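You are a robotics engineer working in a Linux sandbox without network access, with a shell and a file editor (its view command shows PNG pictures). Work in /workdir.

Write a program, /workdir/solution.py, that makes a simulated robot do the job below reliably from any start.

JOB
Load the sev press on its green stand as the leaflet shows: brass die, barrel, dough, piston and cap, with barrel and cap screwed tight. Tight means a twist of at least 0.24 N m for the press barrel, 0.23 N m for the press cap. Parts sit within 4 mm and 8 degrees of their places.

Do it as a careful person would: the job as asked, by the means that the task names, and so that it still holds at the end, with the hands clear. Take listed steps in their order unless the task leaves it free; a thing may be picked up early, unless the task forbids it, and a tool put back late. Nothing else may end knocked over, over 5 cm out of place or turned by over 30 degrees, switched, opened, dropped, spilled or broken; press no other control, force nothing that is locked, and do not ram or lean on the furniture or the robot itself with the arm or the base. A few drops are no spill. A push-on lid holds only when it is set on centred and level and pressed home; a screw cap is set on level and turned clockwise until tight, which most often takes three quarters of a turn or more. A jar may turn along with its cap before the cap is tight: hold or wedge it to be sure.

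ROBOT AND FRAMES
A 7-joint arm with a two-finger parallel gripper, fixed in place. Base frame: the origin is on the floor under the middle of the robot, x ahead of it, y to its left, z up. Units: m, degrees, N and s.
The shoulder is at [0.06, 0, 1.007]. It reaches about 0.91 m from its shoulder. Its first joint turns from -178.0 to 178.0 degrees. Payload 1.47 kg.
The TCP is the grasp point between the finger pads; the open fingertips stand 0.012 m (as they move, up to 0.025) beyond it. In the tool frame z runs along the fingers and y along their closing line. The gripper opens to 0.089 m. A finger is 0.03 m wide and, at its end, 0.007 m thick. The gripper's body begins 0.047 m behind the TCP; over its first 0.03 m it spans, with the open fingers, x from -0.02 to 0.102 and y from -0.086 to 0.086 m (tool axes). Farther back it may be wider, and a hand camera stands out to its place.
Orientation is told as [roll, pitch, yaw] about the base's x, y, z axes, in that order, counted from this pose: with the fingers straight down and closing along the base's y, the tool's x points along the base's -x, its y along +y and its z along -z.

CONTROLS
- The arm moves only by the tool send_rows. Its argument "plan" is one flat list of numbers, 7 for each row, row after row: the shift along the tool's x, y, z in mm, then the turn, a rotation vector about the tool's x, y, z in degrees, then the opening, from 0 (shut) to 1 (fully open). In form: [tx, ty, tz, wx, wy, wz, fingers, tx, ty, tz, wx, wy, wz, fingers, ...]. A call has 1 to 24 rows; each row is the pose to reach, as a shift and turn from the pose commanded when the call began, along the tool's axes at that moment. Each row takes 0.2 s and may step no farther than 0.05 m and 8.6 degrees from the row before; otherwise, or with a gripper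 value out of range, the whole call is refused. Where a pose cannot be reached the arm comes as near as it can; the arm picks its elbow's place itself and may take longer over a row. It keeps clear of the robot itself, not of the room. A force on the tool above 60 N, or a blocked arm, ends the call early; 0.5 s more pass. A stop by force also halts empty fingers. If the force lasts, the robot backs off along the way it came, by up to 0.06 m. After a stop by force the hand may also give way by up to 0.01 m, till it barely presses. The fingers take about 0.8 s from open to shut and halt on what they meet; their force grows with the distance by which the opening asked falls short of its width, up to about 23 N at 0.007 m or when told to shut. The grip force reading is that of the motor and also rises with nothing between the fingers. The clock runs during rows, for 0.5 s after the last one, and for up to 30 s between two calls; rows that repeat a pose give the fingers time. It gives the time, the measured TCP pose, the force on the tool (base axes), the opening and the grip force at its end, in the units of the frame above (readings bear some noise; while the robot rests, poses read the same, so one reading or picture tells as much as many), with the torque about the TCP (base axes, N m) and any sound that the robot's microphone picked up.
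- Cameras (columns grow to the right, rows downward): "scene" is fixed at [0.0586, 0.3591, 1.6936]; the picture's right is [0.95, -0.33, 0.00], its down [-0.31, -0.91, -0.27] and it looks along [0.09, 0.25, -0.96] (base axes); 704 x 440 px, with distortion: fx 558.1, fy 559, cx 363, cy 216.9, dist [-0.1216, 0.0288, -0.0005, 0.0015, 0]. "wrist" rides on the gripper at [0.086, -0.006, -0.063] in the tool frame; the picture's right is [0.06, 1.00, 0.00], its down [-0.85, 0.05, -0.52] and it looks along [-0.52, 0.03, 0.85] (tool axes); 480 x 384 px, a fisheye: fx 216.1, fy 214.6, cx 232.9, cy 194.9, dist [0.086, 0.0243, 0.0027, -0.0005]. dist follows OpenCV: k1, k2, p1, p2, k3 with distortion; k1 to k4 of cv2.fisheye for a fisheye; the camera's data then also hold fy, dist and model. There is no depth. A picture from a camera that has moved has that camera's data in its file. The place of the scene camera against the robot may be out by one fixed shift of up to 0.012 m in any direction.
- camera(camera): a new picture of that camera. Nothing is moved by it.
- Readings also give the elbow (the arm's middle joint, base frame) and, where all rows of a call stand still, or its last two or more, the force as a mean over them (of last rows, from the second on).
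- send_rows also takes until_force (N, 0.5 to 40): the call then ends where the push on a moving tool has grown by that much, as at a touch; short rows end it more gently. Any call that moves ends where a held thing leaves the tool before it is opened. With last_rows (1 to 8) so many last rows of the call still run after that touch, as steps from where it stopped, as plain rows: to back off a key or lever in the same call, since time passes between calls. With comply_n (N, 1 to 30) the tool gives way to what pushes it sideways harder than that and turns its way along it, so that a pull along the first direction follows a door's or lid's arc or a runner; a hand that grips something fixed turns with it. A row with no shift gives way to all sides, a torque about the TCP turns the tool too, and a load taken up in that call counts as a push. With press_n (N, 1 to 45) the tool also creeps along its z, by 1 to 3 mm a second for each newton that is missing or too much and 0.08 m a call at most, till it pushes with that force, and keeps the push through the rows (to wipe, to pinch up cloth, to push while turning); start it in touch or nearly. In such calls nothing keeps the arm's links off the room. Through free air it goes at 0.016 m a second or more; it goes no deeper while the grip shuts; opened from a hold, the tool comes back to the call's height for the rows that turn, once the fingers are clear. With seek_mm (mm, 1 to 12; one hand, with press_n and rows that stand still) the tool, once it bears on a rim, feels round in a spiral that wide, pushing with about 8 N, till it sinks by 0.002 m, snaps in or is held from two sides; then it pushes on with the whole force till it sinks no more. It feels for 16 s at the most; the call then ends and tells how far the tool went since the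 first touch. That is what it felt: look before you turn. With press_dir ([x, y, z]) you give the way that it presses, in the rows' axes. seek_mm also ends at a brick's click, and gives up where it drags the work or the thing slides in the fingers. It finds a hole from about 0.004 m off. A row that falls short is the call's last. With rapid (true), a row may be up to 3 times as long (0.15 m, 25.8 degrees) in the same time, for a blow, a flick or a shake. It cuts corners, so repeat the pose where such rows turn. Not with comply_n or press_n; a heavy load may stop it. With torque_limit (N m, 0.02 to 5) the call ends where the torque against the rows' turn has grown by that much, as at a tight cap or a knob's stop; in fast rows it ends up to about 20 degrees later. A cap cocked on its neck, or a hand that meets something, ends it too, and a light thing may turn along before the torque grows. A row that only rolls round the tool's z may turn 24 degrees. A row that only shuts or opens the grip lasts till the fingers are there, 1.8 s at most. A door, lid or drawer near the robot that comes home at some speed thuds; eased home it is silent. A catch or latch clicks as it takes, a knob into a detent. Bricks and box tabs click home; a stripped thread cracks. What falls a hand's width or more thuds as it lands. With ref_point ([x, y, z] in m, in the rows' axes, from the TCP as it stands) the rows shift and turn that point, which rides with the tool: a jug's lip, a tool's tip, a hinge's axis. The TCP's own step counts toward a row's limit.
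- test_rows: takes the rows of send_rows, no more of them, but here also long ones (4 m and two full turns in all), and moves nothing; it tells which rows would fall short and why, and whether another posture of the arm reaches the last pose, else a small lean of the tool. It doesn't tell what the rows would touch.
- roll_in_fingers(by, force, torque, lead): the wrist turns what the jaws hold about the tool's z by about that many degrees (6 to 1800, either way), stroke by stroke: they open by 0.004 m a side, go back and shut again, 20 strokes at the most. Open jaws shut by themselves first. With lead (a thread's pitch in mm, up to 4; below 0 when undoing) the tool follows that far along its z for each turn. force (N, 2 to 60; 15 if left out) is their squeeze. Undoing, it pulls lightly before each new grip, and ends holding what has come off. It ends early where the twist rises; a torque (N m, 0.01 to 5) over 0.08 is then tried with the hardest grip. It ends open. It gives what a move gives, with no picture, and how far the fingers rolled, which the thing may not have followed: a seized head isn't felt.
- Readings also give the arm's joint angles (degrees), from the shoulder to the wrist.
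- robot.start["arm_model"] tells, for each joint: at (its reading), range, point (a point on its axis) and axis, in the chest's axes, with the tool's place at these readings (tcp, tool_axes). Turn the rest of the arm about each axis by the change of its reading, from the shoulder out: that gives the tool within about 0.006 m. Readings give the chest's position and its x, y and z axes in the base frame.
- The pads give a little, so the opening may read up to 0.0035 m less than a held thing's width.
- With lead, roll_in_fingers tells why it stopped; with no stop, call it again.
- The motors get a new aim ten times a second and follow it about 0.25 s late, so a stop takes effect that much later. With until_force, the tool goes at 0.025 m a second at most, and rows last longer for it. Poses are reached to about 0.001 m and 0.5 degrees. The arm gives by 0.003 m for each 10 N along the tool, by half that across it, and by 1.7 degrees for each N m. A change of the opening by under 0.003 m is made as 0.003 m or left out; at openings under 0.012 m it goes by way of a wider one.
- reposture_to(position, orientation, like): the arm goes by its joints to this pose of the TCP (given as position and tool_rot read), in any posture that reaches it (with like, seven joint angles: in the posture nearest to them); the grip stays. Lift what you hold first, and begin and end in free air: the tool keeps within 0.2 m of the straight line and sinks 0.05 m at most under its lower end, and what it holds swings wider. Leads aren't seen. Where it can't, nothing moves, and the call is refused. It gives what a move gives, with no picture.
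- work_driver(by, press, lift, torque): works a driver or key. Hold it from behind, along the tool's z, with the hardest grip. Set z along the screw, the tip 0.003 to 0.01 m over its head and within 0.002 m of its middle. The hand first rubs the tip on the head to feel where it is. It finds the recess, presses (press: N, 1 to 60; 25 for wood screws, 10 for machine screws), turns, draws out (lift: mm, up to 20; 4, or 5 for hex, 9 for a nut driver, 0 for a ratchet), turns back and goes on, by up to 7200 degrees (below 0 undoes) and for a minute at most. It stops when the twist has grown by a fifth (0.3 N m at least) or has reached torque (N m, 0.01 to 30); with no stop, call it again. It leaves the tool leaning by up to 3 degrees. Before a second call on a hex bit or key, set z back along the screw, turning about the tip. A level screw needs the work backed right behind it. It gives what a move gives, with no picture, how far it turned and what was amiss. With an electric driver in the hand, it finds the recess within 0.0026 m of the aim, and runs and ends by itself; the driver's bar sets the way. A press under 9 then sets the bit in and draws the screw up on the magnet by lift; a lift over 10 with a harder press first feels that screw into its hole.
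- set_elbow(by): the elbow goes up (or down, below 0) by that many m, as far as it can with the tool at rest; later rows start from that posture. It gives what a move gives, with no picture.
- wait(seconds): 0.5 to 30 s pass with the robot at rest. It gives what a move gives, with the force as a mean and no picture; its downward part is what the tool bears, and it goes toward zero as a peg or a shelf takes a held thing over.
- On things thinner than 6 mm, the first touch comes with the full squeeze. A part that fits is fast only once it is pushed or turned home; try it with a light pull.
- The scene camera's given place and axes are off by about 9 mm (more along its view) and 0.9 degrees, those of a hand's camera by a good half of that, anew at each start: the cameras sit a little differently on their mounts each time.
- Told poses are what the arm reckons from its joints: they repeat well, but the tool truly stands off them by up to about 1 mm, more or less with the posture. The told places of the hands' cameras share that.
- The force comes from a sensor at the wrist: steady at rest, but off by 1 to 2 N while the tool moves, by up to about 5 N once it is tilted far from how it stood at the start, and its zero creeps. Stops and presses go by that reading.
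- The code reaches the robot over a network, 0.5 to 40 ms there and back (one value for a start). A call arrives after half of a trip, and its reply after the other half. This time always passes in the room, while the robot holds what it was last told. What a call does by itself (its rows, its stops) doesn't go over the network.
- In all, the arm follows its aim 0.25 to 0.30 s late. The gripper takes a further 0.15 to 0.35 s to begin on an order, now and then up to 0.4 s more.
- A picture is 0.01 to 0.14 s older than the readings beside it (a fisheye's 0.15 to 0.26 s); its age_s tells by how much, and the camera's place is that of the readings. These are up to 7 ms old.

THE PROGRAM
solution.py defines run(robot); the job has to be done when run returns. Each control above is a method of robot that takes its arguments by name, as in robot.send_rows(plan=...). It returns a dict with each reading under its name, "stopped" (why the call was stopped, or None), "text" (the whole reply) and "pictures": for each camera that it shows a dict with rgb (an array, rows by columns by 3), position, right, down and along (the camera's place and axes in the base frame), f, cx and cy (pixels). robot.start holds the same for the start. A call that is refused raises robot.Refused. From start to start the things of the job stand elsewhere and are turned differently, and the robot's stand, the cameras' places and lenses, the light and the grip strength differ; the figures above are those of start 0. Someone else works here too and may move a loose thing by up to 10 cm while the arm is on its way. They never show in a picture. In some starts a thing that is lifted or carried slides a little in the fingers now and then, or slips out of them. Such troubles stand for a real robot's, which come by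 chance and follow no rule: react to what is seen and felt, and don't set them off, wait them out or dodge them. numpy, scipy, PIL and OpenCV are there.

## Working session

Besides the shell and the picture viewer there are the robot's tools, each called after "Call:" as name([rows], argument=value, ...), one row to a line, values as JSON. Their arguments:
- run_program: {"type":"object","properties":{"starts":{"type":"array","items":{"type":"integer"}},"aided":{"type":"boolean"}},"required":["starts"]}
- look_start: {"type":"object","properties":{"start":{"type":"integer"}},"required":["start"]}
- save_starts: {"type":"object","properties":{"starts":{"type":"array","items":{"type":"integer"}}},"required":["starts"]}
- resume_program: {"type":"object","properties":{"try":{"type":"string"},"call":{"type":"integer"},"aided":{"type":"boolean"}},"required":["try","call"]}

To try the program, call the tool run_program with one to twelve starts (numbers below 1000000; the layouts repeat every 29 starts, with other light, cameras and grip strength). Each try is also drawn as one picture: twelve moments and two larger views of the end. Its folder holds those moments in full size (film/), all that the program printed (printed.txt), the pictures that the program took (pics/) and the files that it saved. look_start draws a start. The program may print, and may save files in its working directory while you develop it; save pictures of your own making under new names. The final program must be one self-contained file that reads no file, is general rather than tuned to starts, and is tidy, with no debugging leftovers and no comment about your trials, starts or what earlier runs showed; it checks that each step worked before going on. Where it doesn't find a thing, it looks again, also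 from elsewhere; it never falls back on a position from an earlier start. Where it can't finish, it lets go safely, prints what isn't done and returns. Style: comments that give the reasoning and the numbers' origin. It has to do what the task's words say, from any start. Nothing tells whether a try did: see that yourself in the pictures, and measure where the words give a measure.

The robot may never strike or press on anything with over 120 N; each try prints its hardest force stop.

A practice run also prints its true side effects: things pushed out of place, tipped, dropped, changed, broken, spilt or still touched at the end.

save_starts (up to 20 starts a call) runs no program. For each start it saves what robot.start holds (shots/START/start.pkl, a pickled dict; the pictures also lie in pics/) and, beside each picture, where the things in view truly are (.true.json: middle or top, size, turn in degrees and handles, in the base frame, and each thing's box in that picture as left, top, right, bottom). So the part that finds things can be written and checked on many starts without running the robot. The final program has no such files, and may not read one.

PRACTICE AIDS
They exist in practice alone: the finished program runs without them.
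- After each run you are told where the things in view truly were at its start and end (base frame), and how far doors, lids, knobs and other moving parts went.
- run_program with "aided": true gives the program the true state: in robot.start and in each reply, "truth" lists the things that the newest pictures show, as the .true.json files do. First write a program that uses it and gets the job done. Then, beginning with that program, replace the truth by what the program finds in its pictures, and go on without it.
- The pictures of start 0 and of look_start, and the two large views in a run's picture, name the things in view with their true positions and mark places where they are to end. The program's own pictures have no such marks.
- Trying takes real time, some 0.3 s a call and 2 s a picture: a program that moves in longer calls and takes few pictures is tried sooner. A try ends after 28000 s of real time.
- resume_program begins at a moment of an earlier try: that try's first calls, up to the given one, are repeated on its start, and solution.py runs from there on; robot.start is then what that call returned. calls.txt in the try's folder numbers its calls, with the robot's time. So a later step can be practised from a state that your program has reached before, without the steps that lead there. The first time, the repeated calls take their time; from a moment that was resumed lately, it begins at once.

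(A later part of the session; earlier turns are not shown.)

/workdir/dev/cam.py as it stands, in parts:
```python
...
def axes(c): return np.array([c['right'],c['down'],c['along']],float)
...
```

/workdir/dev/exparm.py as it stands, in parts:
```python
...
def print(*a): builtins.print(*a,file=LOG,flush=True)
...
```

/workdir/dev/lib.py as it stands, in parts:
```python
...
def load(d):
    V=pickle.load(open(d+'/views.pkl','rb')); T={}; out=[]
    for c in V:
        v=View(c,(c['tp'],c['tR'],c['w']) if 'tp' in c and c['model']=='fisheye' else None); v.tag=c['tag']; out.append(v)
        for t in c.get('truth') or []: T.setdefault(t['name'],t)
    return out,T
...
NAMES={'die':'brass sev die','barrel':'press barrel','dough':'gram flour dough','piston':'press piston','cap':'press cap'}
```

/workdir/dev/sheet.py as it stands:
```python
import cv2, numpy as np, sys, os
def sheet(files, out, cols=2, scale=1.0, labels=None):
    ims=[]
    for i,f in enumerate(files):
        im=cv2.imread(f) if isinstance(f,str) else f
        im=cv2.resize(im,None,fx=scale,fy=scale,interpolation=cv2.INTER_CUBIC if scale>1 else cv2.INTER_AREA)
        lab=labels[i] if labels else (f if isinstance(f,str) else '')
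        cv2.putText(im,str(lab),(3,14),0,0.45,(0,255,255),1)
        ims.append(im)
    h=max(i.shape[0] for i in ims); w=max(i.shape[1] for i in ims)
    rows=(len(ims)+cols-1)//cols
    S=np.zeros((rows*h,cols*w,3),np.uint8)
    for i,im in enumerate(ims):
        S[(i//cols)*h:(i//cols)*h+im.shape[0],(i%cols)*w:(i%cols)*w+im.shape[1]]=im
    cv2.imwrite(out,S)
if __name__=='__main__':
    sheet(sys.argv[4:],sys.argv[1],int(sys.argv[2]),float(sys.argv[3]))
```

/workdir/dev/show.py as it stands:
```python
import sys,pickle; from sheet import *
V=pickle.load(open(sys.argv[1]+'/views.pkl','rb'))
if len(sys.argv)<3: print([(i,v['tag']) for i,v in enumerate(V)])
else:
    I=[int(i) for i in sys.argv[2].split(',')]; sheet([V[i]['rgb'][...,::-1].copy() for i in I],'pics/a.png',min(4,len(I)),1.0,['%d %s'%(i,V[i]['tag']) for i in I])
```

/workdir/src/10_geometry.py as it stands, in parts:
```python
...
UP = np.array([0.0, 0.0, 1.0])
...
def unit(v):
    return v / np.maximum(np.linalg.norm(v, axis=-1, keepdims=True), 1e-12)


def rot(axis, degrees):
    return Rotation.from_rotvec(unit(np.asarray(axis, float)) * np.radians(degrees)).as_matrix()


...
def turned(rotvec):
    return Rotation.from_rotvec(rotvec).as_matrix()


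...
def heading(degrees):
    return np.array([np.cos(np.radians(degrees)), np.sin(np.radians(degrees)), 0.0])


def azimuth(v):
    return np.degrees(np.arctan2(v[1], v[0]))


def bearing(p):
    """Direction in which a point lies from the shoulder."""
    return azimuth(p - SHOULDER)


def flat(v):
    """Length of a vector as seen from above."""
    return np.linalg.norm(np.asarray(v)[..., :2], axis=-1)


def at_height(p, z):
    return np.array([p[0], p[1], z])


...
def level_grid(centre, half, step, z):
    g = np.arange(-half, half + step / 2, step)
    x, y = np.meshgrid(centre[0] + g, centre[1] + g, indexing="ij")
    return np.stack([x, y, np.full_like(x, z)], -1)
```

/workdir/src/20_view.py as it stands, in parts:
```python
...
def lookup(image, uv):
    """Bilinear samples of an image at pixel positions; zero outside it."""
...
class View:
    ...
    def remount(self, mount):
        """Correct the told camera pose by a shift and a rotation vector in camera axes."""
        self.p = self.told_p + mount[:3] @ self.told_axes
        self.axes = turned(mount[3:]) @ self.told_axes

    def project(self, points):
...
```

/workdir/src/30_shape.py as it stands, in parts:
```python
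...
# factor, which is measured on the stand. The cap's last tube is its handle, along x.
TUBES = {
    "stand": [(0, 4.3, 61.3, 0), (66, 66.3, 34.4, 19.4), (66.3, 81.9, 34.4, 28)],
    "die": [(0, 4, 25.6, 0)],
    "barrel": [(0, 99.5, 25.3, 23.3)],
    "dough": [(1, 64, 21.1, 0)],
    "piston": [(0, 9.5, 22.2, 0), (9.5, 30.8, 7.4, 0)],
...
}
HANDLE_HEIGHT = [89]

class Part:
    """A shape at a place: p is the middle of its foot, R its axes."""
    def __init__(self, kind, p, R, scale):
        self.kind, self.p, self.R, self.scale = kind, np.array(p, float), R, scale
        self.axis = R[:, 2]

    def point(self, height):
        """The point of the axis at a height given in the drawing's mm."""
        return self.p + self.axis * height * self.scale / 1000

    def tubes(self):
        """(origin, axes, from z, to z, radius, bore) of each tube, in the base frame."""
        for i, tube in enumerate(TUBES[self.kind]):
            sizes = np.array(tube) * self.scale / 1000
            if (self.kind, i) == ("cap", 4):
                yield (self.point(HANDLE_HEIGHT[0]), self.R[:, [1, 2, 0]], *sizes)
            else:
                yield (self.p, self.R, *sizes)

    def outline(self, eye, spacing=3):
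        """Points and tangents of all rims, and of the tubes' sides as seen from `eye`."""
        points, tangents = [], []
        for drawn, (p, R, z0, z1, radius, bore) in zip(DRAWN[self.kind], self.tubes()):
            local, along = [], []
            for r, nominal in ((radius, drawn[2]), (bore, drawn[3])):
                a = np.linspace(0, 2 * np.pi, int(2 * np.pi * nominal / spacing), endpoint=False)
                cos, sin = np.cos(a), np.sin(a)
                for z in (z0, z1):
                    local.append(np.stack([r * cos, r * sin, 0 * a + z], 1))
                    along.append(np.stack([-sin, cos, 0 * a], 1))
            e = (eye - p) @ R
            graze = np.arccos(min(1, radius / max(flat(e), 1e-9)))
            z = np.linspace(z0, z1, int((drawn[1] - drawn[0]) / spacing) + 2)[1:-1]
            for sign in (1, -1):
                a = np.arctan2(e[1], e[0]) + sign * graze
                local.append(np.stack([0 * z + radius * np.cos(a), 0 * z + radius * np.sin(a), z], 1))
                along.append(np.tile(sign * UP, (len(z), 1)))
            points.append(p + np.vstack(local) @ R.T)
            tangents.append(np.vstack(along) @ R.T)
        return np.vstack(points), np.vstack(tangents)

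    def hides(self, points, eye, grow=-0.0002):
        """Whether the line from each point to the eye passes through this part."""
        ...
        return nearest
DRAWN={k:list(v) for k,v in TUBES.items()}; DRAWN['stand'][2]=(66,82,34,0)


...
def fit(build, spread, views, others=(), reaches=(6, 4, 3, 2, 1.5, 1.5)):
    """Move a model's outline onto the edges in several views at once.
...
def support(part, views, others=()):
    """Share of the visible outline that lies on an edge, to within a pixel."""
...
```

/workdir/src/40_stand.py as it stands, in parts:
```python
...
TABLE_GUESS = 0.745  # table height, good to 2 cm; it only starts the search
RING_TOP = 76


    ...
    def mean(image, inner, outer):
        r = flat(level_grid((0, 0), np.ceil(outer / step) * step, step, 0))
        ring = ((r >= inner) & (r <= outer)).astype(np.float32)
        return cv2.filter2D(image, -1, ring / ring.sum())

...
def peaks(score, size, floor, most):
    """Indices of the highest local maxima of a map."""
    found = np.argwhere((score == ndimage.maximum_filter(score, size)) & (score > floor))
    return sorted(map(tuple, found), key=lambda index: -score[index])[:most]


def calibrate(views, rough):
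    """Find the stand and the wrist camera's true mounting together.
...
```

```bash
cd /workdir && cut -c1-200 runs/015_start7/log.txt; python dev/show.py runs/015_start7;  python dev/show.py runs/015_start7 3,4,5,6,7,8,9,10
```

```text
saw cap [0.1173 0.4182 0.7623] [ 0.2271 -0.936  -0.269 ] ([0.117, 0.418, 0.762], 14.0, 106, [0.718, 0.806])
at [0.1176, 0.4181, 0.7777] [-0.2, 0.2, 103.7] F [0.3, 0.2, 0.3] T [-0.04, 0.07, 0.01] w 0.0345 0.0  
grip [0.1175, 0.4181, 0.7767] [-0.2, 0.2, 103.2] F [0.0, -1.9, 4.0] T [-0.21, -0.01, 0.01] w 0.0099 19.6  
([0.117, 0.418, 0.762], 13.0, 106, [0.718, 0.806])
held [0.1172, 0.4195, 1.0579] [0.1, 0.0, 103.7] F [0.1, -0.3, -2.2] T [0.02, 0.01, 0.0] w 0.0099 20.2  
([0.117, 0.42, 1.044], 14.0, 107, [0.999, 1.088])
above [0.2271, 0.5219, 0.9803] [179.7, 74.5, 143.2] F [1.8, 0.2, -2.3] T [-0.03, -0.11, 0.17] w 0.0099 19.7  
([0.217, 0.529, 0.978], -129.0, 1, [0.927, 1.028]) [54.0, 37.8, -11.7, 107.6, 96.2, 113.5, -143.0] [0.2274 0.5221 0.9709]
STOP stopped in row 8: the force on the tool changed by
touch [0.2258, 0.5224, 0.9736] [-180.0, 74.5, 143.7] F [0.5, 2.6, -1.0] T [0.08, 0.05, 0.23] w 0.0099 20.0 stopped in row 8: the force on the tool changed by as much as was asked; the commanded pos 
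([0.215, 0.53, 0.971], -129.0, 0, [0.92, 1.021])
([0.215, 0.53, 0.971], -129.0, 0, [0.92, 1.021])
[89.9, 16.7, -20.4, 77.5, 5.8, 86.8, 18.8]
gr [0.216, 0.5311, 1.0226] [0.4, -0.2, -128.8] F [-0.6, 0.2, 0.2] T [0.03, -0.01, 0.02] w 0.0145 19.7  
stroke [0.2148, 0.5299, 1.0211] [0.6, -0.2, 57.9] F [-0.7, -2.8, 0.7] T [0.0, 0.16, 0.05] w 0.0145 19.9  {'out of reach, approached as far as the arm can': "row 18 (row 18: the arm would meet the robo
([0.215, 0.53, 0.969], 58.0, 0, [0.919, 1.02])
SHORT [0.216 0.531 1.063] [0.2162 0.5314 1.055 ] [127.1, 32.7, -75.2, 82.9, 32.1, 87.5, 175.5]
gr [0.2161, 0.5312, 1.0222] [0.0, -0.1, -129.4] F [-1.0, -0.4, 0.0] T [0.02, 0.05, -0.04] w 0.0145 20.2  
stroke [0.2149, 0.5296, 1.0209] [0.0, -0.1, 58.3] F [-3.0, -6.2, 0.3] T [0.12, -0.09, 0.05] w 0.0145 19.7  {'out of reach, approached as far as the arm can': "row 18 (row 18: the arm would meet the ro
([0.215, 0.53, 0.968], -122.0, 0, [0.917, 1.018])
gr [0.2159, 0.531, 1.0232] [0.0, -0.1, -129.0] F [-0.6, 0.0, -0.2] T [0.01, 0.0, -0.01] w 0.0145 19.3  
stroke [0.2151, 0.5298, 1.0218] [0.1, -0.1, 58.2] F [-0.7, -3.3, 0.3] T [0.1, -0.03, 0.05] w 0.0145 20.4  {'out of reach, approached as far as the arm can': "row 18 (row 18: the arm would meet the rob
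([0.215, 0.53, 0.966], 58.0, 0, [0.916, 1.016])
gr [0.2158, 0.5311, 1.0233] [-0.3, 0.0, -128.8] F [-0.6, 0.1, 0.1] T [-0.01, -0.04, -0.02] w 0.0145 19.7  
stroke [0.215, 0.5299, 1.0219] [-0.2, -0.1, 59.2] F [-1.5, -3.0, 0.0] T [0.06, -0.05, 0.05] w 0.0145 20.3  {'out of reach, approached as far as the arm can': "row 18 (row 18: the arm would meet the ro
([0.215, 0.53, 0.964], -121.0, 0, [0.914, 1.015])
gr [0.2153, 0.5305, 1.0223] [0.2, 0.1, -129.0] F [-0.9, 0.1, -0.3] T [0.0, -0.01, -0.01] w 0.0145 20.1  
stroke [0.2155, 0.5306, 1.0214] [0.2, 0.1, 112.1] F [0.1, -0.7, 0.1] T [0.01, 0.04, -0.03] w 0.0145 20.4 stopped in row 14: the torque grew by the amount asked; the commanded pose is now the meas 
([0.215, 0.53, 0.963], 112.0, 0, [0.913, 1.014])
more [0.2155, 0.5306, 1.0213] [0.2, 0.1, 104.7] F [-0.2, -0.1, -0.1] T [-0.01, 0.02, -0.17] w 0.0145 19.9 stopped in row 6: the torque grew by the amount asked; the commanded pose is now the measu 
([0.215, 0.53, 0.963], 105.0, 0, [0.913, 1.014])
more [0.2155, 0.5306, 1.0213] [0.2, 0.1, 96.5] F [-0.1, 0.4, 0.3] T [-0.05, 0.04, -0.18] w 0.0145 20.0 stopped in row 8: the torque grew by the amount asked; the commanded pose is now the measu 
([0.215, 0.53, 0.963], 97.0, 0, [0.913, 1.014])
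[(0, ''), (1, 'cap'), (2, 'cap'), (3, 'pre'), (4, 'grip'), (5, 'held'), (6, 'above'), (7, 'touch'), (8, 'rel'), (9, 'top'), (10, ''), (11, ''), (12, ''), (13, ''), (14, ''), (15, ''), (16, '')]
```

View /workdir/pics/a.png

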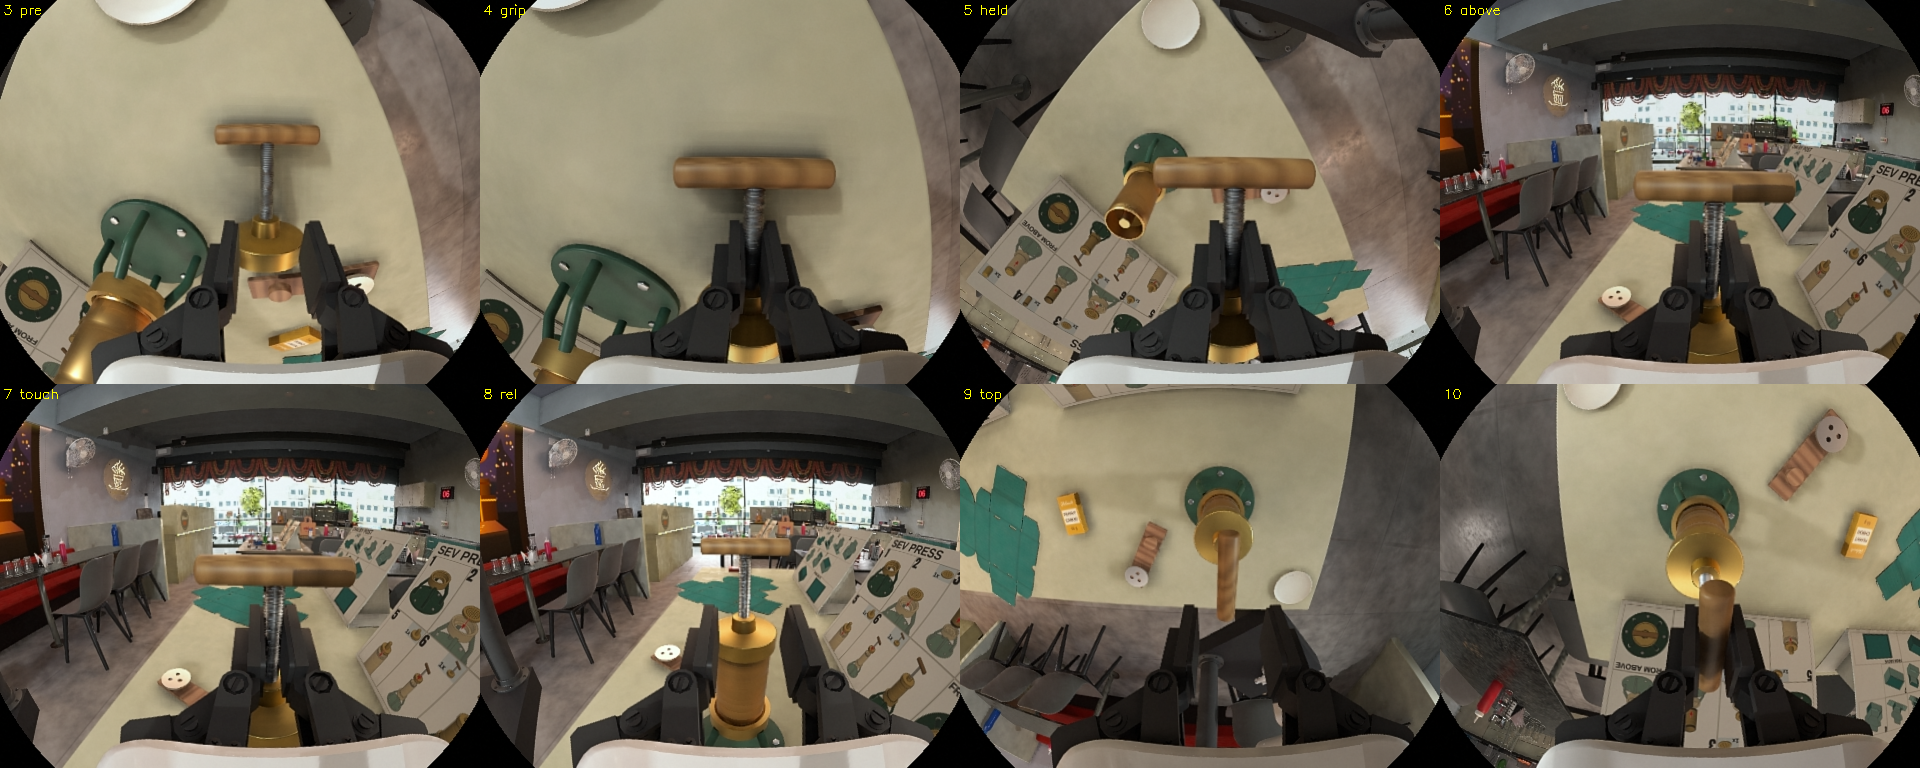

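```bash
cd /workdir && python - <<'E'
import re
s=open('src/30_shape.py').read()
s=s.replace("HANDLE_HEIGHT = [89]","HANDLE_HEIGHT = 89").replace("HANDLE_HEIGHT[0]","HANDLE_HEIGHT")
s=s.replace("DRAWN={k:list(v) for k,v in TUBES.items()}; DRAWN['stand'][2]=(66,82,34,0)\n","")
s=s.replace("zip(DRAWN[self.kind], self.tubes())","zip(TUBES[self.kind], self.tubes())")
s=s.replace("""            for r, nominal in ((radius, drawn[2]), (bore, drawn[3])):
""","""            for r, nominal in ((radius, drawn[2]), (bore, drawn[3])):
                if nominal == RING_BORE:  # chamfered, so it shows no sharp rim
                    continue
""")
s=s.replace("(66.3, 81.9, 34.4, 28)]","(66.3, RING_TOP, 34.4, RING_BORE)]").replace("TUBES = {","RING_TOP, RING_BORE = 81.9, 28\nTUBES = {")
s=s.replace('''    "die": [(0, 4, 25.6, 0)],
''','''    "die": [(0, 4, 25.6, 0)],
    "steel die": [(0, 4, 25.6, 0)],
''')
open('src/30_shape.py','w').write(s)
s=open('src/40_stand.py').read().replace("RING_TOP = 76\n","")
open('src/40_stand.py','w').write(s)
E
cat > dev/prep.py <<'E'
from lib import *
out={}
for k in (0,1,2,5,6,11,12,13,14,15,21,25):
    V,T=load('runs/005_start%d'%k)
    st,m=calibrate([V[i] for i in (2,4,6,7,9,10)],np.array(V[0].lens['S']))
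    out[k]=(st.p,st.scale,m); print(k,st.p,st.scale,T.get('leaflet',{}).get('size'))
pickle.dump(out,open('dev/cal.pkl','wb'))
E
python dev/prep.py
cat > dev/t6.py <<'E'
from lib import *
from scipy.optimize import minimize
C=pickle.load(open('dev/cal.pkl','rb'))
ims=[]
for k in (0,1,5,11):
    V,T=load('runs/005_start%d'%k); p,s,m=C[k]; W=V[1:4]
    for v in W:
        v.remount(m); L=v.colour[...,0]; v.tex=(cv2.GaussianBlur(L,(0,0),1.)-cv2.GaussianBlur(L,(0,0),4))*v.clear
    t=T['leaflet']
    def pts(x):
        n=heading(t['yaw']+90+x[0]); side=heading(t['yaw']+x[0]); foot=at_height(t['centre'],p[2])+n*(x[1]/1000-0.0965)
        a,b=np.meshgrid(np.arange(-0.24,0.24,0.001),np.arange(0.34,-0.03,-0.001))
        return foot+a[...,None]*side+b[...,None]*(UP*np.cos(np.radians(x[2]))+n*np.sin(np.radians(x[2])))
    def cost(x):
        P=pts(x)[::3,::3]; I=[lookup(v.tex,v.project(P)) for v in W]
        return -(I[0]*I[1]+I[1]*I[2]).sum()
    r=minimize(cost,[0,0,32],method='Nelder-Mead',options=dict(initial_simplex=np.array([0,0,32])+np.r_[np.zeros((1,3)),np.eye(3)*3]))
    print(k,r.x,r.fun); P=pts(r.x)
    ims.append(np.mean([lookup(v.rgb,v.project(P)) for v in W],0).astype(np.uint8)[...,::-1].copy())
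sheet(ims,'pics/a.png',4)
E
python dev/t6.py
```

```text
0 [0.2321 0.5609 0.7444] 1.0818087583024798 [0.42, 0.193, 0.265]
1 [0.4324 0.5357 0.7467] 1.0101541164928207 [0.42, 0.193, 0.265]
2 [0.4046 0.504  0.753 ] 0.9194663274587141 [0.42, 0.193, 0.265]
5 [0.5734 0.0316 0.7412] 1.0693099458576365 [0.42, 0.193, 0.265]
6 [0.4336 0.5511 0.7519] 1.0071113596991381 [0.42, 0.193, 0.265]
11 [0.4094 0.5246 0.7389] 1.0689063655793172 [0.42, 0.193, 0.265]
12 [0.3193 0.6218 0.753 ] 1.0012380551411355 [0.42, 0.193, 0.265]
13 [0.4071 0.4953 0.7441] 0.9363357392275334 [0.42, 0.193, 0.265]
14 [0.5448 0.2396 0.7391] 0.9824325174645224 None
15 [0.6824 0.1056 0.7454] 1.008643659808836 [0.42, 0.193, 0.265]
21 [0.2372 0.5662 0.7526] 0.9558070304207678 [0.42, 0.193, 0.265]
25 [0.3611 0.5005 0.7528] 0.9605135473569524 [0.42, 0.193, 0.265]
0 [ 0.2098  3.9182 25.1397] -88.6617431640625
1 [-0.2159 -0.7581 28.5762] -101.44205474853516
5 [ 1.2467  3.655  24.2995] -95.40370178222656
11 [ 0.5402  3.0116 25.8971] -103.92996215820312
```

View /workdir/pics/a.png

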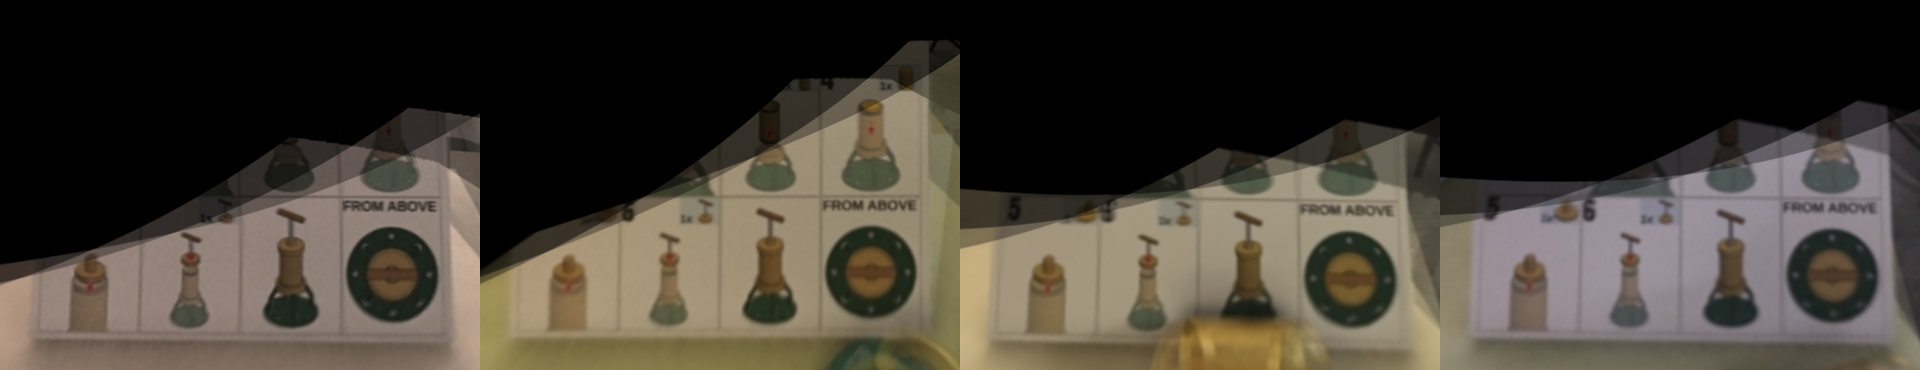

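```bash
cd /workdir && cat > src/50_search.py <<'E'


# ---------------------------------------------------------------- searching the table

# How each part can rest: (tilt of its axis in degrees, height of its underside in m). The
# first is how it is laid out, the others are how it may land after a slip. The cap and the
# piston lean where rim and top both touch; the dies lie on the pegs of their rest.
RESTS = {
    "die": [(0, 0.0195), (0, 0)],
    "steel die": [(0, 0.0195)],
    "barrel": [(90, 0), (0, 0)],
    "dough": [(0, 0), (90, 0)],
    "piston": [(0, 0), (125, 0), (90, 0)],
    "cap": [(106, 0), (0, 0)],
}
CELL = 0.002   # about one pixel of a picture taken from high above the table
LAYER = 0.005


def resting(kind, tilt, turn, middle, floor, scale):
    """A part whose middle is above a given place and whose lowest point is at `floor`."""
    part = Part(kind, np.zeros(3), rot(UP, turn) @ rot([1, 0, 0], tilt), scale)
    lowest = part.outline(UP)[0][:, 2].min()
    return part.moved(at_height(middle - part.middle, floor - lowest))


def edge_layers(views, grid, count):
    """Level slices through the space over the table, holding the edges that the views share.

    An edge is a complex number of twice its angle, so that either sign of contrast adds
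    up; its size levels off at 1, so that a faint rim counts as much as a glaring one.
    """
    layers = np.zeros((count,) + grid.shape[:2], np.complex64)
    for i, layer in enumerate(layers):
        points = (grid + i * LAYER * UP).astype(np.float32)
        total = 0.3
        for view in views:
            uv = view.project(points)
            colour = lookup(view.colour, uv)
            slope = (cv2.Sobel(colour, -1, 0, 1) + 1j * cv2.Sobel(colour, -1, 1, 0)) / 8
            edge = (slope * slope).sum(-1)
            weight = cv2.erode(lookup(view.clear, uv), None) * unit(view.p - points)[..., 2] ** 4
            layer += weight * edge / (np.abs(edge) + 0.03 ** 2)
            total = total + weight
        layer /= total
    return layers


def sweep(layers, part):
    """How well the edges bear out a part (given at the origin) at each place of the slices."""
    eye = part.middle + UP
    points, tangents = part.outline(eye, 4)
    shown = ~part.hides(points, eye) & (flat(tangents) > 0.7)
    cells = np.round(points[shown] / [CELL, CELL, LAYER]).astype(int)
    normals = -(tangents[shown] @ [1, -1j]) ** 2
    margin = 32  # cells: half the longest part
    size = layers.shape[1] - 2 * margin
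    score = np.zeros((size, size), np.complex64)
    for (i, j, k), normal in zip(cells + [margin, margin, 0], normals.astype(np.complex64)):
        score += layers[min(k, len(layers) - 1), i:i + size, j:j + size] * normal
    return np.pad(score.real, margin) / len(cells)


def refine(part, views, others, shift=0.004, rise=0.002, tip=4, reaches=(4, 3, 2, 1.5)):
    """Fit the pose of a part that stands or lies about where it is given."""
    def build(x):
        return part.moved(x[:3], turned(x[3:]))

    spread = [shift, shift, rise, *np.radians([tip, tip, 8])]
    return build(fit(build, spread, views, others, reaches))


def candidates(kind, layers, grid, views, stand):
    found = []
    for rank, (tilt, raised) in enumerate(RESTS[kind]):
        same_after = 360 if tilt and kind in ("cap", "piston") else 180 if tilt or kind == "cap" else 1
        poses = [resting(kind, tilt, turn, np.zeros(3), raised, stand.scale)
                 for turn in range(0, same_after, 10)]
        scores = np.array([sweep(layers, pose) for pose in poses])
        best = scores.max(0) * (flat(grid - stand.p) > 0.05)
        for cell in peaks(best, 9, 0.15, 2 if rank else 4):
            part = refine(poses[scores[:, cell[0], cell[1]].argmax()].moved(grid[cell]), views, [stand])
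            found.append((support(part, views, [stand]), best[cell], rank, part))
    return found


class Leaflet:
    """A printed board, 0.42 m wide and 0.265 m high, that leans back by 25 degrees."""

    SLOPE = np.tan(np.radians(25))

    def __init__(self, foot, away):
        self.foot, self.axes = foot, rot(UP, away)

    def distance(self, points):
        back, side, up = np.moveaxis((points - self.foot) @ self.axes, -1, 0)
        face = (up * self.SLOPE - back) / np.hypot(1, self.SLOPE)
        # Its blank margins leave its place unsure by 3 cm to either side.
        return np.max([face, np.abs(side) - 0.24, up - 0.27, back - 0.2], 0)


def find_leaflets(views, stand):
    """Leaning planes on which the print looks the same from all viewpoints."""
    step, heights = 0.003, np.arange(0.04, 0.2, 0.008)
    grid = level_grid(stand.p, 0.6, step, stand.p[2]).astype(np.float32)
    prints = [(cv2.GaussianBlur(v.colour, (0, 0), 1.2) - cv2.GaussianBlur(v.colour, (0, 0), 4))
              * cv2.erode(v.clear, None, iterations=5)[..., None] for v in views]
    slices = []
    for z in heights:
        seen = np.array([lookup(image, v.project(grid + z * UP)) for v, image in zip(views, prints)])
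        seen /= np.linalg.norm(seen, axis=-1, keepdims=True) + 0.04
        slices.append((seen.sum(0) ** 2 - (seen ** 2).sum(0)).sum(-1))
    middle = (len(grid) - 1) / 2
    aways = bearing(stand.p) + np.arange(-70, 71, 2)
    scores = np.zeros((len(aways),) + grid.shape[:2], np.float32)
    for away, score in zip(aways, scores):
        for z, agreement in zip(heights, slices):
            warp = cv2.getRotationMatrix2D((middle, middle), -away, 1)
            warp[1, 2] -= z * Leaflet.SLOPE / step
            score += cv2.warpAffine(agreement, warp, agreement.shape) / len(heights)
    scores = ndimage.uniform_filter1d(scores, round(0.38 / step), axis=2, mode="constant")
    return [(Leaflet(stand.p + rot(UP, aways[k]) @ [i - middle, j - middle, 0] * step, aways[k]), scores[k,i,j])
            for k, i, j in peaks(scores, (2 * len(aways), 80, 160), 0.3 * scores.max(), 2)]
E
python - <<'E'
s=open('/workdir/src/30_shape.py').read()
s=s.replace('''        self.axis = R[:, 2]
''','''        self.axis = R[:, 2]
        self.middle = self.point(LENGTH[kind] / 2)

    def moved(self, shift, turn=np.eye(3), about=None):
        """This part turned about a point (its middle by default) and then shifted."""
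        about = self.middle if about is None else about
        return Part(self.kind, about + turn @ (self.p - about) + shift, turn @ self.R, self.scale)
''')
s=s.replace("HANDLE_HEIGHT = 89\n",'''HANDLE_HEIGHT = 89
LENGTH = {kind: tubes[-1][1] for kind, tubes in TUBES.items()} | {"cap": HANDLE_HEIGHT + 6.8}
''')
open('/workdir/src/30_shape.py','w').write(s)
E
cat > dev/t7.py <<'E'
from lib import *
C=pickle.load(open('dev/cal.pkl','rb'))
for k in C:
    V,T=load('runs/005_start%d'%k); p,s,m=C[k]; W=V[1:4]; st=Part('stand',p,np.eye(3),s)
    for v in V[1:]: v.remount(m)
    t0=time.time(); L=find_leaflets(W,st); t=T.get('leaflet')
    print(k,'%.1fs'%(time.time()-t0),[(l.foot[:2],round(azimuth(l.axes[:,0])),round(float(sc),2)) for l,sc in L], t and ((L[0][0].foot-t['centre'])@rot(UP,t['yaw']+90)+[.093,0,0],t['yaw']+90))
E
python dev/t7.py; python -V
```

```text
0 2.1s [(array([0.3148, 0.7052]), 53, 0.82), (array([0.382 , 0.5304]), 143, 0.46)] (array([ 0.0015, -0.0311, -0.1336]), 53.0)
1 1.8s [(array([0.4426, 0.687 ]), 23, 0.94)] (array([ 0.0044, -0.0186, -0.1323]), 24.0)
2 1.8s [(array([0.5292, 0.634 ]), 36, 1.0), (array([0.5648, 0.4902]), 94, 0.44)] (array([ 0.0057, -0.0181, -0.133 ]), 37.0)
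5 1.8s [(array([0.7362, 0.0045]), -10, 0.99)] (array([-0.0004, -0.0217, -0.1328]), -11.0)
6 1.9s [(array([0.4323, 0.6952]), 32, 1.03)] (array([ 0.0068, -0.0213, -0.1331]), 33.0)
11 1.8s [(array([0.568, 0.616]), 40, 1.07), (array([0.5887, 0.4479]), 126, 0.7)] (array([-0.0015, -0.0342, -0.1331]), 39.0)
12 1.9s [(array([0.3812, 0.7204]), 23, 1.08)] (array([ 0.006 , -0.0188, -0.134 ]), 24.0)
13 1.8s [(array([0.5359, 0.6033]), 41, 0.91), (array([0.553 , 0.4424]), 119, 0.51)] (array([-0.0007, -0.0228, -0.1339]), 40.0)
14 1.6s [(array([0.7567, 0.2224]), 4, 1.17), (array([0.6876, 0.0608]), 94, 0.53)] None
15 1.8s [(array([0.8606, 0.1068]), -6, 0.76), (array([ 0.7546, -0.0327]), 80, 0.46)] (array([-0.0001, -0.0167, -0.1336]), -7.0)
21 1.9s [(array([0.3823, 0.7095]), 45, 0.44), (array([0.4503, 0.5091]), 143, 0.28)] (array([-0.002 , -0.0173, -0.1324]), 43.0)
25 1.8s [(array([0.4269, 0.6298]), 45, 1.15), (array([0.5034, 0.4923]), 109, 0.48)] (array([ 0.0023, -0.017 , -0.1332]), 45.0)
Python 3.13.15
```

```bash
cd /workdir && cat > dev/t8.py <<'E'
from lib import *
NAMES['steel die']='steel gathiya die'
C=pickle.load(open('dev/cal.pkl','rb'))
def tint(part,views,st):
    out=[]
    for v in views:
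        g=level_grid(part.middle,0.05,0.003,part.middle[2]).reshape(-1,3); far=g+(g-v.p)*0.3
        m=part.hides(far,v.p,-0.002)&~st.hides(g,v.p); uv=v.project(g[m]); uv=uv[lookup(v.clear,uv)>0.99]
        t=v.project(level_grid(st.p,0.2,0.01,st.p[2]).reshape(-1,3)); t=t[lookup(v.clear,t)>0.99]
        out.append(lookup(v.colour,uv)-np.median(lookup(v.colour,t),0))
    out=np.vstack(out); return np.round(np.median(out,0),2),np.round(np.std(out[:,0]),2)
for k in [int(a) for a in sys.argv[1:]]:
    V,T=load('runs/005_start%d'%k); p,s,m=C[k]; W=[V[i] for i in (1,2,3,4,9)]; st=Part('stand',p,np.eye(3),s)
    for v in V[1:]: v.remount(m)
    t0=time.time(); grid=level_grid(p-0.03*heading(bearing(p)),0.42,CELL,p[2]); L=edge_layers(W,grid,23); t1=time.time()
    for kind in RESTS:
        F=sorted(candidates(kind,L,grid,W,st),key=lambda f:-f[0]-f[1]); t=T.get(NAMES[kind]); S=[]; seen=[]
        for a,b,r,q in F:
            if any(np.linalg.norm(q.middle-o.middle)<0.004 and ro==r for o,ro in seen): continue
            seen.append((q,r))
            who=[n for n in NAMES if NAMES[n] in T and flat(q.middle-T[NAMES[n]]['centre'])<0.02]
            e=np.linalg.norm(q.middle-t['centre'])*1000 if t else 999
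            S.append('%s r%d %.2f %.2f %s'%('OK%.0f'%e if e<8 else who[0][:5] if who else '-',r,a,b,'%s %.2f'%tint(q,W,st) if len(S)<2 else ''))
        print(k,kind[:6].ljust(6),' | '.join(S[:3]))
    print('%.1f %.1f'%(t1-t0,time.time()-t1))
E
python dev/t8.py 0 1 2 5 6 11 > /tmp/a.txt 2>&1 & python dev/t8.py 12 13 15 21 25 > /tmp/b.txt 2>&1; wait; cat /tmp/a.txt /tmp/b.txt | sed 's/  */ /g'
```

```text
Traceback (most recent call last):
 File "/workdir/dev/t8.py", line 17, in <module>
 F=sorted(candidates(kind,L,grid,W,st),key=lambda f:-f[0]-f[1]); t=T.get(NAMES[kind]); S=[]; seen=[]
 ~~~~~~~~~~^^^^^^^^^^^^^^^^^^
 File "<string>", line 493, in candidates
 File "<string>", line 469, in sweep
ValueError: matmul: Input operand 1 has a mismatch in its core dimension 0, with gufunc signature (n?,k),(k,m?)->(n?,m?) (size 2 is different from 3)
Traceback (most recent call last):
 File "/workdir/dev/t8.py", line 17, in <module>
 F=sorted(candidates(kind,L,grid,W,st),key=lambda f:-f[0]-f[1]); t=T.get(NAMES[kind]); S=[]; seen=[]
 ~~~~~~~~~~^^^^^^^^^^^^^^^^^^
 File "<string>", line 493, in candidates
 File "<string>", line 469, in sweep
ValueError: matmul: Input operand 1 has a mismatch in its core dimension 0, with gufunc signature (n?,k),(k,m?)->(n?,m?) (size 2 is different from 3)
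```

```bash
cd /workdir && sed -i 's/@ \[1, -1j\]/@ [1, -1j, 0]/' src/50_search.py && (python dev/t8.py 0 1 2 5 6 11 > /tmp/a.txt 2>&1 & python dev/t8.py 12 13 15 21 25 > /tmp/b.txt 2>&1; wait; cat /tmp/a.txt /tmp/b.txt | sed 's/  */ /g; s/0\././g')
```

```text
numpy/_core/fromnumeric.py:3860: RuntimeWarning: Mean of empty slice.
 return _methods._mean(a, axis=axis, dtype=dtype,
numpy/_core/_methods.py:136: RuntimeWarning: invalid value encountered in divide
 ret = um.true_divide(
numpy/_core/_methods.py:222: RuntimeWarning: Degrees of freedom <= 0 for slice
 ret = _var(a, axis=axis, dtype=dtype, out=out, ddof=ddof,
numpy/_core/_methods.py:180: RuntimeWarning: invalid value encountered in divide
 arrmean = um.true_divide(arrmean, div, out=arrmean,
numpy/_core/_methods.py:214: RuntimeWarning: invalid value encountered in divide
 ret = ret.dtype.type(ret / rcount)
0 die OK1 r0 .88 .80 [-.06 .36 .1 ] .11 | steel r0 .86 .76 [-.11 -.1 -.06] .19 | pisto r1 .46 .65 
0 steel die r0 .88 .80 [-.06 .36 .1 ] .11 | OK1 r0 .86 .76 [-.11 -.1 -.06] .19 | pisto r0 .49 .52 
0 barrel OK1 r0 .92 .60 [nan nan nan] nan | - r0 .53 .29 [nan nan nan] nan | - r0 .41 .30 
0 dough OK3 r0 .86 .74 [.11 .35 .02] .09 | barre r1 .67 .48 [-.13 .43 .09] .20 | - r0 .36 .61 
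0 piston OK2 r0 .80 .56 [-.04 .43 .17] .19 | pisto r1 .48 .40 [-. .42 .16] .19 | - r1 .50 .35 
0 cap OK8 r0 .54 .29 [-.26 .26 .14] .13 | die r1 .37 .45 [-.05 .33 .09] .16 | steel r1 .41 .38 
2.7 3.3
1 die OK1 r0 .94 .78 [-.03 .28 .11] .09 | steel r0 .92 .79 [ .09 -.24 -.04] .12 | pisto r1 .54 .68 
1 steel die r0 .94 .78 [-.03 .28 .11] .09 | OK1 r0 .92 .79 [ .09 -.24 -.04] .12 | - r0 .50 .50 
1 barrel OK1 r0 .74 .50 [nan nan nan] nan | die r0 .38 .39 [nan nan nan] nan | - r0 .36 .34 
1 dough OK1 r0 .83 .54 [.26 .21 .06] .07 | - r1 .53 .62 [.23 .29 .13] .17 | - r0 .34 .55 
1 piston OK2 r0 .85 .57 [-.14 .31 .12] .11 | pisto r1 .57 .39 [-.13 .3 .12] .12 | - r0 .56 .40 
1 cap OK1 r0 .80 .35 [-.35 .15 .2 ] .17 | steel r1 .43 .45 [ .09 -.16 -.01] .11 | - r1 .42 .44 
2.7 3.3
2 die OK1 r0 .87 .77 [-. .43 .13] .12 | steel r0 .90 .73 [ .07 -.08 . ] .17 | pisto r1 .50 .76 
2 steel die r0 .87 .77 [-. .43 .13] .12 | OK2 r0 .90 .73 [ .07 -.08 . ] .17 | - r0 .59 .51 
2 barrel OK1 r0 .83 .63 [nan nan nan] nan | - r0 .43 .41 [nan nan nan] nan | - r0 .34 .41 
2 dough OK1 r0 .90 .56 [.18 .39 .09] .10 | - r1 .63 .56 [.18 .43 .13] .15 | - r1 .58 .57 
2 piston OK1 r0 .78 .65 [-.18 .48 .15] .08 | pisto r1 .62 .43 [-.18 .48 .15] .09 | - r0 .51 .38 
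2 cap OK1 r0 .76 .33 [-.28 .24 .2 ] .14 | - r1 .45 .45 [.11 .07 .04] .14 | die r1 .28 .46 
2.6 3.2
5 die steel r0 .92 .77 [-.13 -.11 .01] .21 | OK3 r0 .86 .72 [-.09 .33 .14] .08 | pisto r1 .49 .63 
5 steel OK2 r0 .92 .77 [-.13 -.11 .01] .21 | die r0 .86 .72 [-.09 .33 .14] .08 | - r0 .57 .53 
5 barrel OK2 r0 .88 .63 [nan nan nan] nan | - r0 .39 .29 [nan nan nan] nan | steel r1 .33 .23 
5 dough OK2 r0 .84 .50 [.14 .43 .05] .18 | - r1 .54 .60 [.01 .49 .13] .18 | - r1 .64 .42 
5 piston OK2 r0 .78 .59 [-.28 .35 .18] .12 | pisto r1 .55 .37 [-.27 .35 .18] .13 | - r1 .56 .35 
5 cap OK1 r0 .78 .40 [-.27 .16 .16] .16 | steel r1 .48 .42 [-.13 -.08 .02] .17 | - r1 .38 .43 
2.5 3.2
6 die OK3 r0 .85 .72 [.06 .38 .14] .11 | steel r0 .86 .69 [ .13 -.06 .02] .19 | pisto r1 .45 .74 
6 steel die r0 .85 .72 [.06 .38 .14] .11 | OK2 r0 .86 .69 [ .13 -.06 .02] .19 | - r0 .54 .46 
6 barrel OK2 r0 .77 .59 [nan nan nan] nan | - r0 .41 .34 [nan nan nan] nan | - r0 .24 .36 
6 dough OK5 r0 .70 .76 [.06 .41 .1 ] .20 | barre r1 .58 .45 [-.12 .47 .19] .18 | - r0 .40 .59 
6 piston OK2 r0 .74 .59 [-.09 .36 .13] .11 | die r1 .44 .36 [.11 .38 .14] .11 | - r2 .44 .32 
6 cap OK2 r0 .72 .51 [-.13 .25 .18] .18 | die r1 .40 .46 [-. .35 .13] .15 | - r1 .42 .41 
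2.6 3.4
11 die steel r0 .91 .75 [-.03 -.11 .08] .20 | OK1 r0 .87 .74 [-.01 .39 .23] .10 | pisto r1 .53 .61 
11 steel OK1 r0 .91 .75 [-.03 -.11 .08] .20 | die r0 .87 .74 [-.01 .39 .23] .10 | - r0 .55 .50 
11 barrel OK2 r0 .85 .56 [nan nan nan] nan | - r0 .35 .35 [nan nan nan] nan | - r0 .31 .36 
11 dough OK1 r0 .85 .74 [.13 .28 .12] .18 | - r1 .58 .55 [.12 .39 .18] .15 | - r1 .57 .45 
11 piston OK1 r0 .82 .61 [-.14 .28 .2 ] .12 | pisto r1 .49 .35 [-.14 .28 .2 ] .12 | - r1 .46 .34 
11 cap OK1 r0 .68 .59 [-.13 .22 .23] .19 | die r1 .39 .47 [-.03 .34 .19] .12 | steel r1 .35 .43 
2.7 3.3
numpy/_core/fromnumeric.py:3860: RuntimeWarning: Mean of empty slice.
 return _methods._mean(a, axis=axis, dtype=dtype,
numpy/_core/_methods.py:136: RuntimeWarning: invalid value encountered in divide
 ret = um.true_divide(
numpy/_core/_methods.py:222: RuntimeWarning: Degrees of freedom <= 0 for slice
 ret = _var(a, axis=axis, dtype=dtype, out=out, ddof=ddof,
numpy/_core/_methods.py:180: RuntimeWarning: invalid value encountered in divide
 arrmean = um.true_divide(arrmean, div, out=arrmean,
numpy/_core/_methods.py:214: RuntimeWarning: invalid value encountered in divide
 ret = ret.dtype.type(ret / rcount)
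12 die steel r0 .90 .78 [-.05 -.14 -.06] .18 | OK1 r0 .88 .79 [-.11 .37 .09] .13 | pisto r1 .51 .69 
12 steel OK1 r0 .90 .78 [-.05 -.14 -.06] .18 | die r0 .88 .79 [-.11 .37 .09] .13 | dough r0 .42 .47 
12 barrel OK1 r0 .75 .43 [nan nan nan] nan | - r0 .40 .31 [nan nan nan] nan | - r1 .40 .30 
12 dough OK3 r0 .84 .78 [.12 .42 .08] .19 | - r1 .51 .49 [.16 .51 .14] .17 | - r1 .47 .42 
12 piston OK2 r0 .78 .55 [-.17 .47 .16] .11 | - r0 .55 .35 [.3 .08 .01] .13 | pisto r1 .46 .39 
12 cap OK2 r0 .80 .54 [-.3 .42 .2 ] .19 | die r1 .39 .44 [-.09 .34 .09] .14 | steel r1 .35 .43 
2.8 3.2
13 die steel r0 .90 .80 [ .23 -.13 -.01] .18 | OK1 r0 .88 .76 [.07 .48 .2 ] .11 | pisto r1 .49 .77 
13 steel OK1 r0 .90 .80 [ .23 -.13 -.01] .18 | die r0 .88 .76 [.07 .48 .2 ] .11 | pisto r0 .43 .59 
13 barrel OK0 r0 .84 .68 [nan nan nan] nan | - r0 .48 .40 [nan nan nan] nan | - r0 .30 .41 
13 dough OK2 r0 .83 .68 [.13 .49 .1 ] .16 | - r1 .60 .58 [.2 .32 .11] .16 | barre r1 .47 .51 
13 piston OK1 r0 .76 .65 [-.14 .5 .19] .08 | pisto r1 .57 .44 [-.13 .5 .19] .08 | - r0 .47 .40 
13 cap OK1 r0 .72 .47 [-.32 .52 .3 ] .24 | die r1 .34 .50 [.04 .39 .19] .14 | - r1 .34 .44 
2.7 3.3
15 die steel r0 .88 .75 [-.03 -.14 -.02] .17 | OK1 r0 .85 .74 [-.03 .32 .15] .12 | pisto r1 .54 .64 
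15 steel OK1 r0 .88 .75 [-.03 -.14 -.02] .17 | die r0 .85 .74 [-.03 .32 .15] .12 | pisto r0 .41 .50 
15 barrel OK0 r0 .74 .65 [nan nan nan] nan | - r0 .36 .40 [nan nan nan] nan | steel r0 .28 .36 
15 dough OK7 r0 .44 .69 [.14 .33 .11] .14 | barre r1 .49 .48 [-.08 .38 .14] .21 | - r1 .44 .49 
15 piston OK2 r0 .81 .53 [-.18 .28 .14] .16 | OK8 r1 .55 .38 [-.13 .27 .13] .18 | - r0 .44 .33 
15 cap OK1 r0 .73 .46 [-.35 .29 .19] .21 | die r1 .35 .48 [.02 .28 .14] .14 | - r1 .32 .39 
2.7 3.3
21 die steel r0 .90 .77 [-.09 -.12 -.15] .14 | OK1 r0 .87 .75 [-.04 .38 -.02] .09 | pisto r1 .49 .70 
21 steel OK1 r0 .90 .77 [-.09 -.12 -.15] .14 | die r0 .87 .75 [-.04 .38 -.02] .09 | pisto r0 .45 .54 
21 barrel OK0 r0 .83 .57 [nan nan nan] nan | - r0 .46 .39 [nan nan nan] nan | die r0 .38 .40 
21 dough OK1 r0 .84 .63 [.01 .49 .02] .18 | - r1 .62 .50 [.1 .43 .01] .17 | - r1 .58 .53 
21 piston OK1 r0 .84 .66 [-.15 .36 -.03] .12 | pisto r1 .60 .38 [-.13 .36 -.03] .12 | - r0 .49 .33 
21 cap OK1 r0 .77 .55 [-.25 .45 .1 ] .15 | steel r1 .38 .38 [-.08 -.06 -.09] .13 | die r1 .30 .44 
2.7 3.2
25 die steel r0 .90 .78 [ .01 -.13 -.06] .18 | OK1 r0 .88 .76 [.08 .32 .11] .10 | pisto r1 .53 .62 
25 steel OK1 r0 .90 .78 [ .01 -.13 -.06] .18 | die r0 .88 .76 [.08 .32 .11] .10 | - r0 .55 .43 
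25 barrel OK1 r0 .80 .59 [nan nan nan] nan | - r0 .38 .39 [nan nan nan] nan | - r0 .37 .37 
25 dough OK1 r0 .92 .50 [.03 .35 .11] .12 | - r1 .61 .46 [.16 .34 .07] .15 | barre r1 .47 .46 
25 piston OK2 r0 .80 .62 [-.08 .3 .07] .11 | pisto r1 .56 .37 [-.07 .29 .07] .11 | - r0 .53 .34 
25 cap OK2 r0 .79 .40 [-.14 .21 .15] .12 | - r1 .40 .42 [ .02 .03 -.02] .19 | die r1 .31 .44 
2.7 3.3
```

```bash
cd /workdir && python dev/show.py runs/014_start7 | cut -c1-420; python dev/show.py runs/014_start7 4,8,9,10,14,15,16,22; python - <<'E'
import pickle,glob,numpy as np
from scipy.spatial.transform import Rotation as Ro
A=[]
for d in glob.glob('/workdir/shots/*'):
    s=pickle.load(open(d+'/start.pkl','rb')); c=s['pictures']['wrist']; R=Ro.from_euler('xyz',s['tool_rot'],degrees=True).as_matrix()@np.diag([-1,1,-1])
    A.append(np.r_[R.T@(np.array(c['position'])-s['position']),R.T@c['along'],c['f']])
A=np.array(A); print(A.min(0).round(3),A.max(0).round(3))
E
```

```text
[(0, ''), (1, ''), (2, ''), (3, ''), (4, ''), (5, 'dough'), (6, 'dough'), (7, 'held'), (8, 'above'), (9, 'down'), (10, 'in'), (11, 'piston'), (12, 'piston'), (13, 'held'), (14, 'above'), (15, 'down'), (16, 'in'), (17, 'cap'), (18, 'cap'), (19, 'pre'), (20, 'grip'), (21, 'held'), (22, 'above'), (23, 'touch'), (24, 'rel'), (25, 'top'), (26, ''), (27, ''), (28, ''), (29, '')]
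[ 8.200e-02 -5.000e-03 -6.500e-02 -5.890e-01 -6.900e-02  8.080e-01
  1.958e+02] [ 9.600e-02  7.000e-03 -5.800e-02 -4.420e-01  7.100e-02  8.960e-01
  2.354e+02]
```

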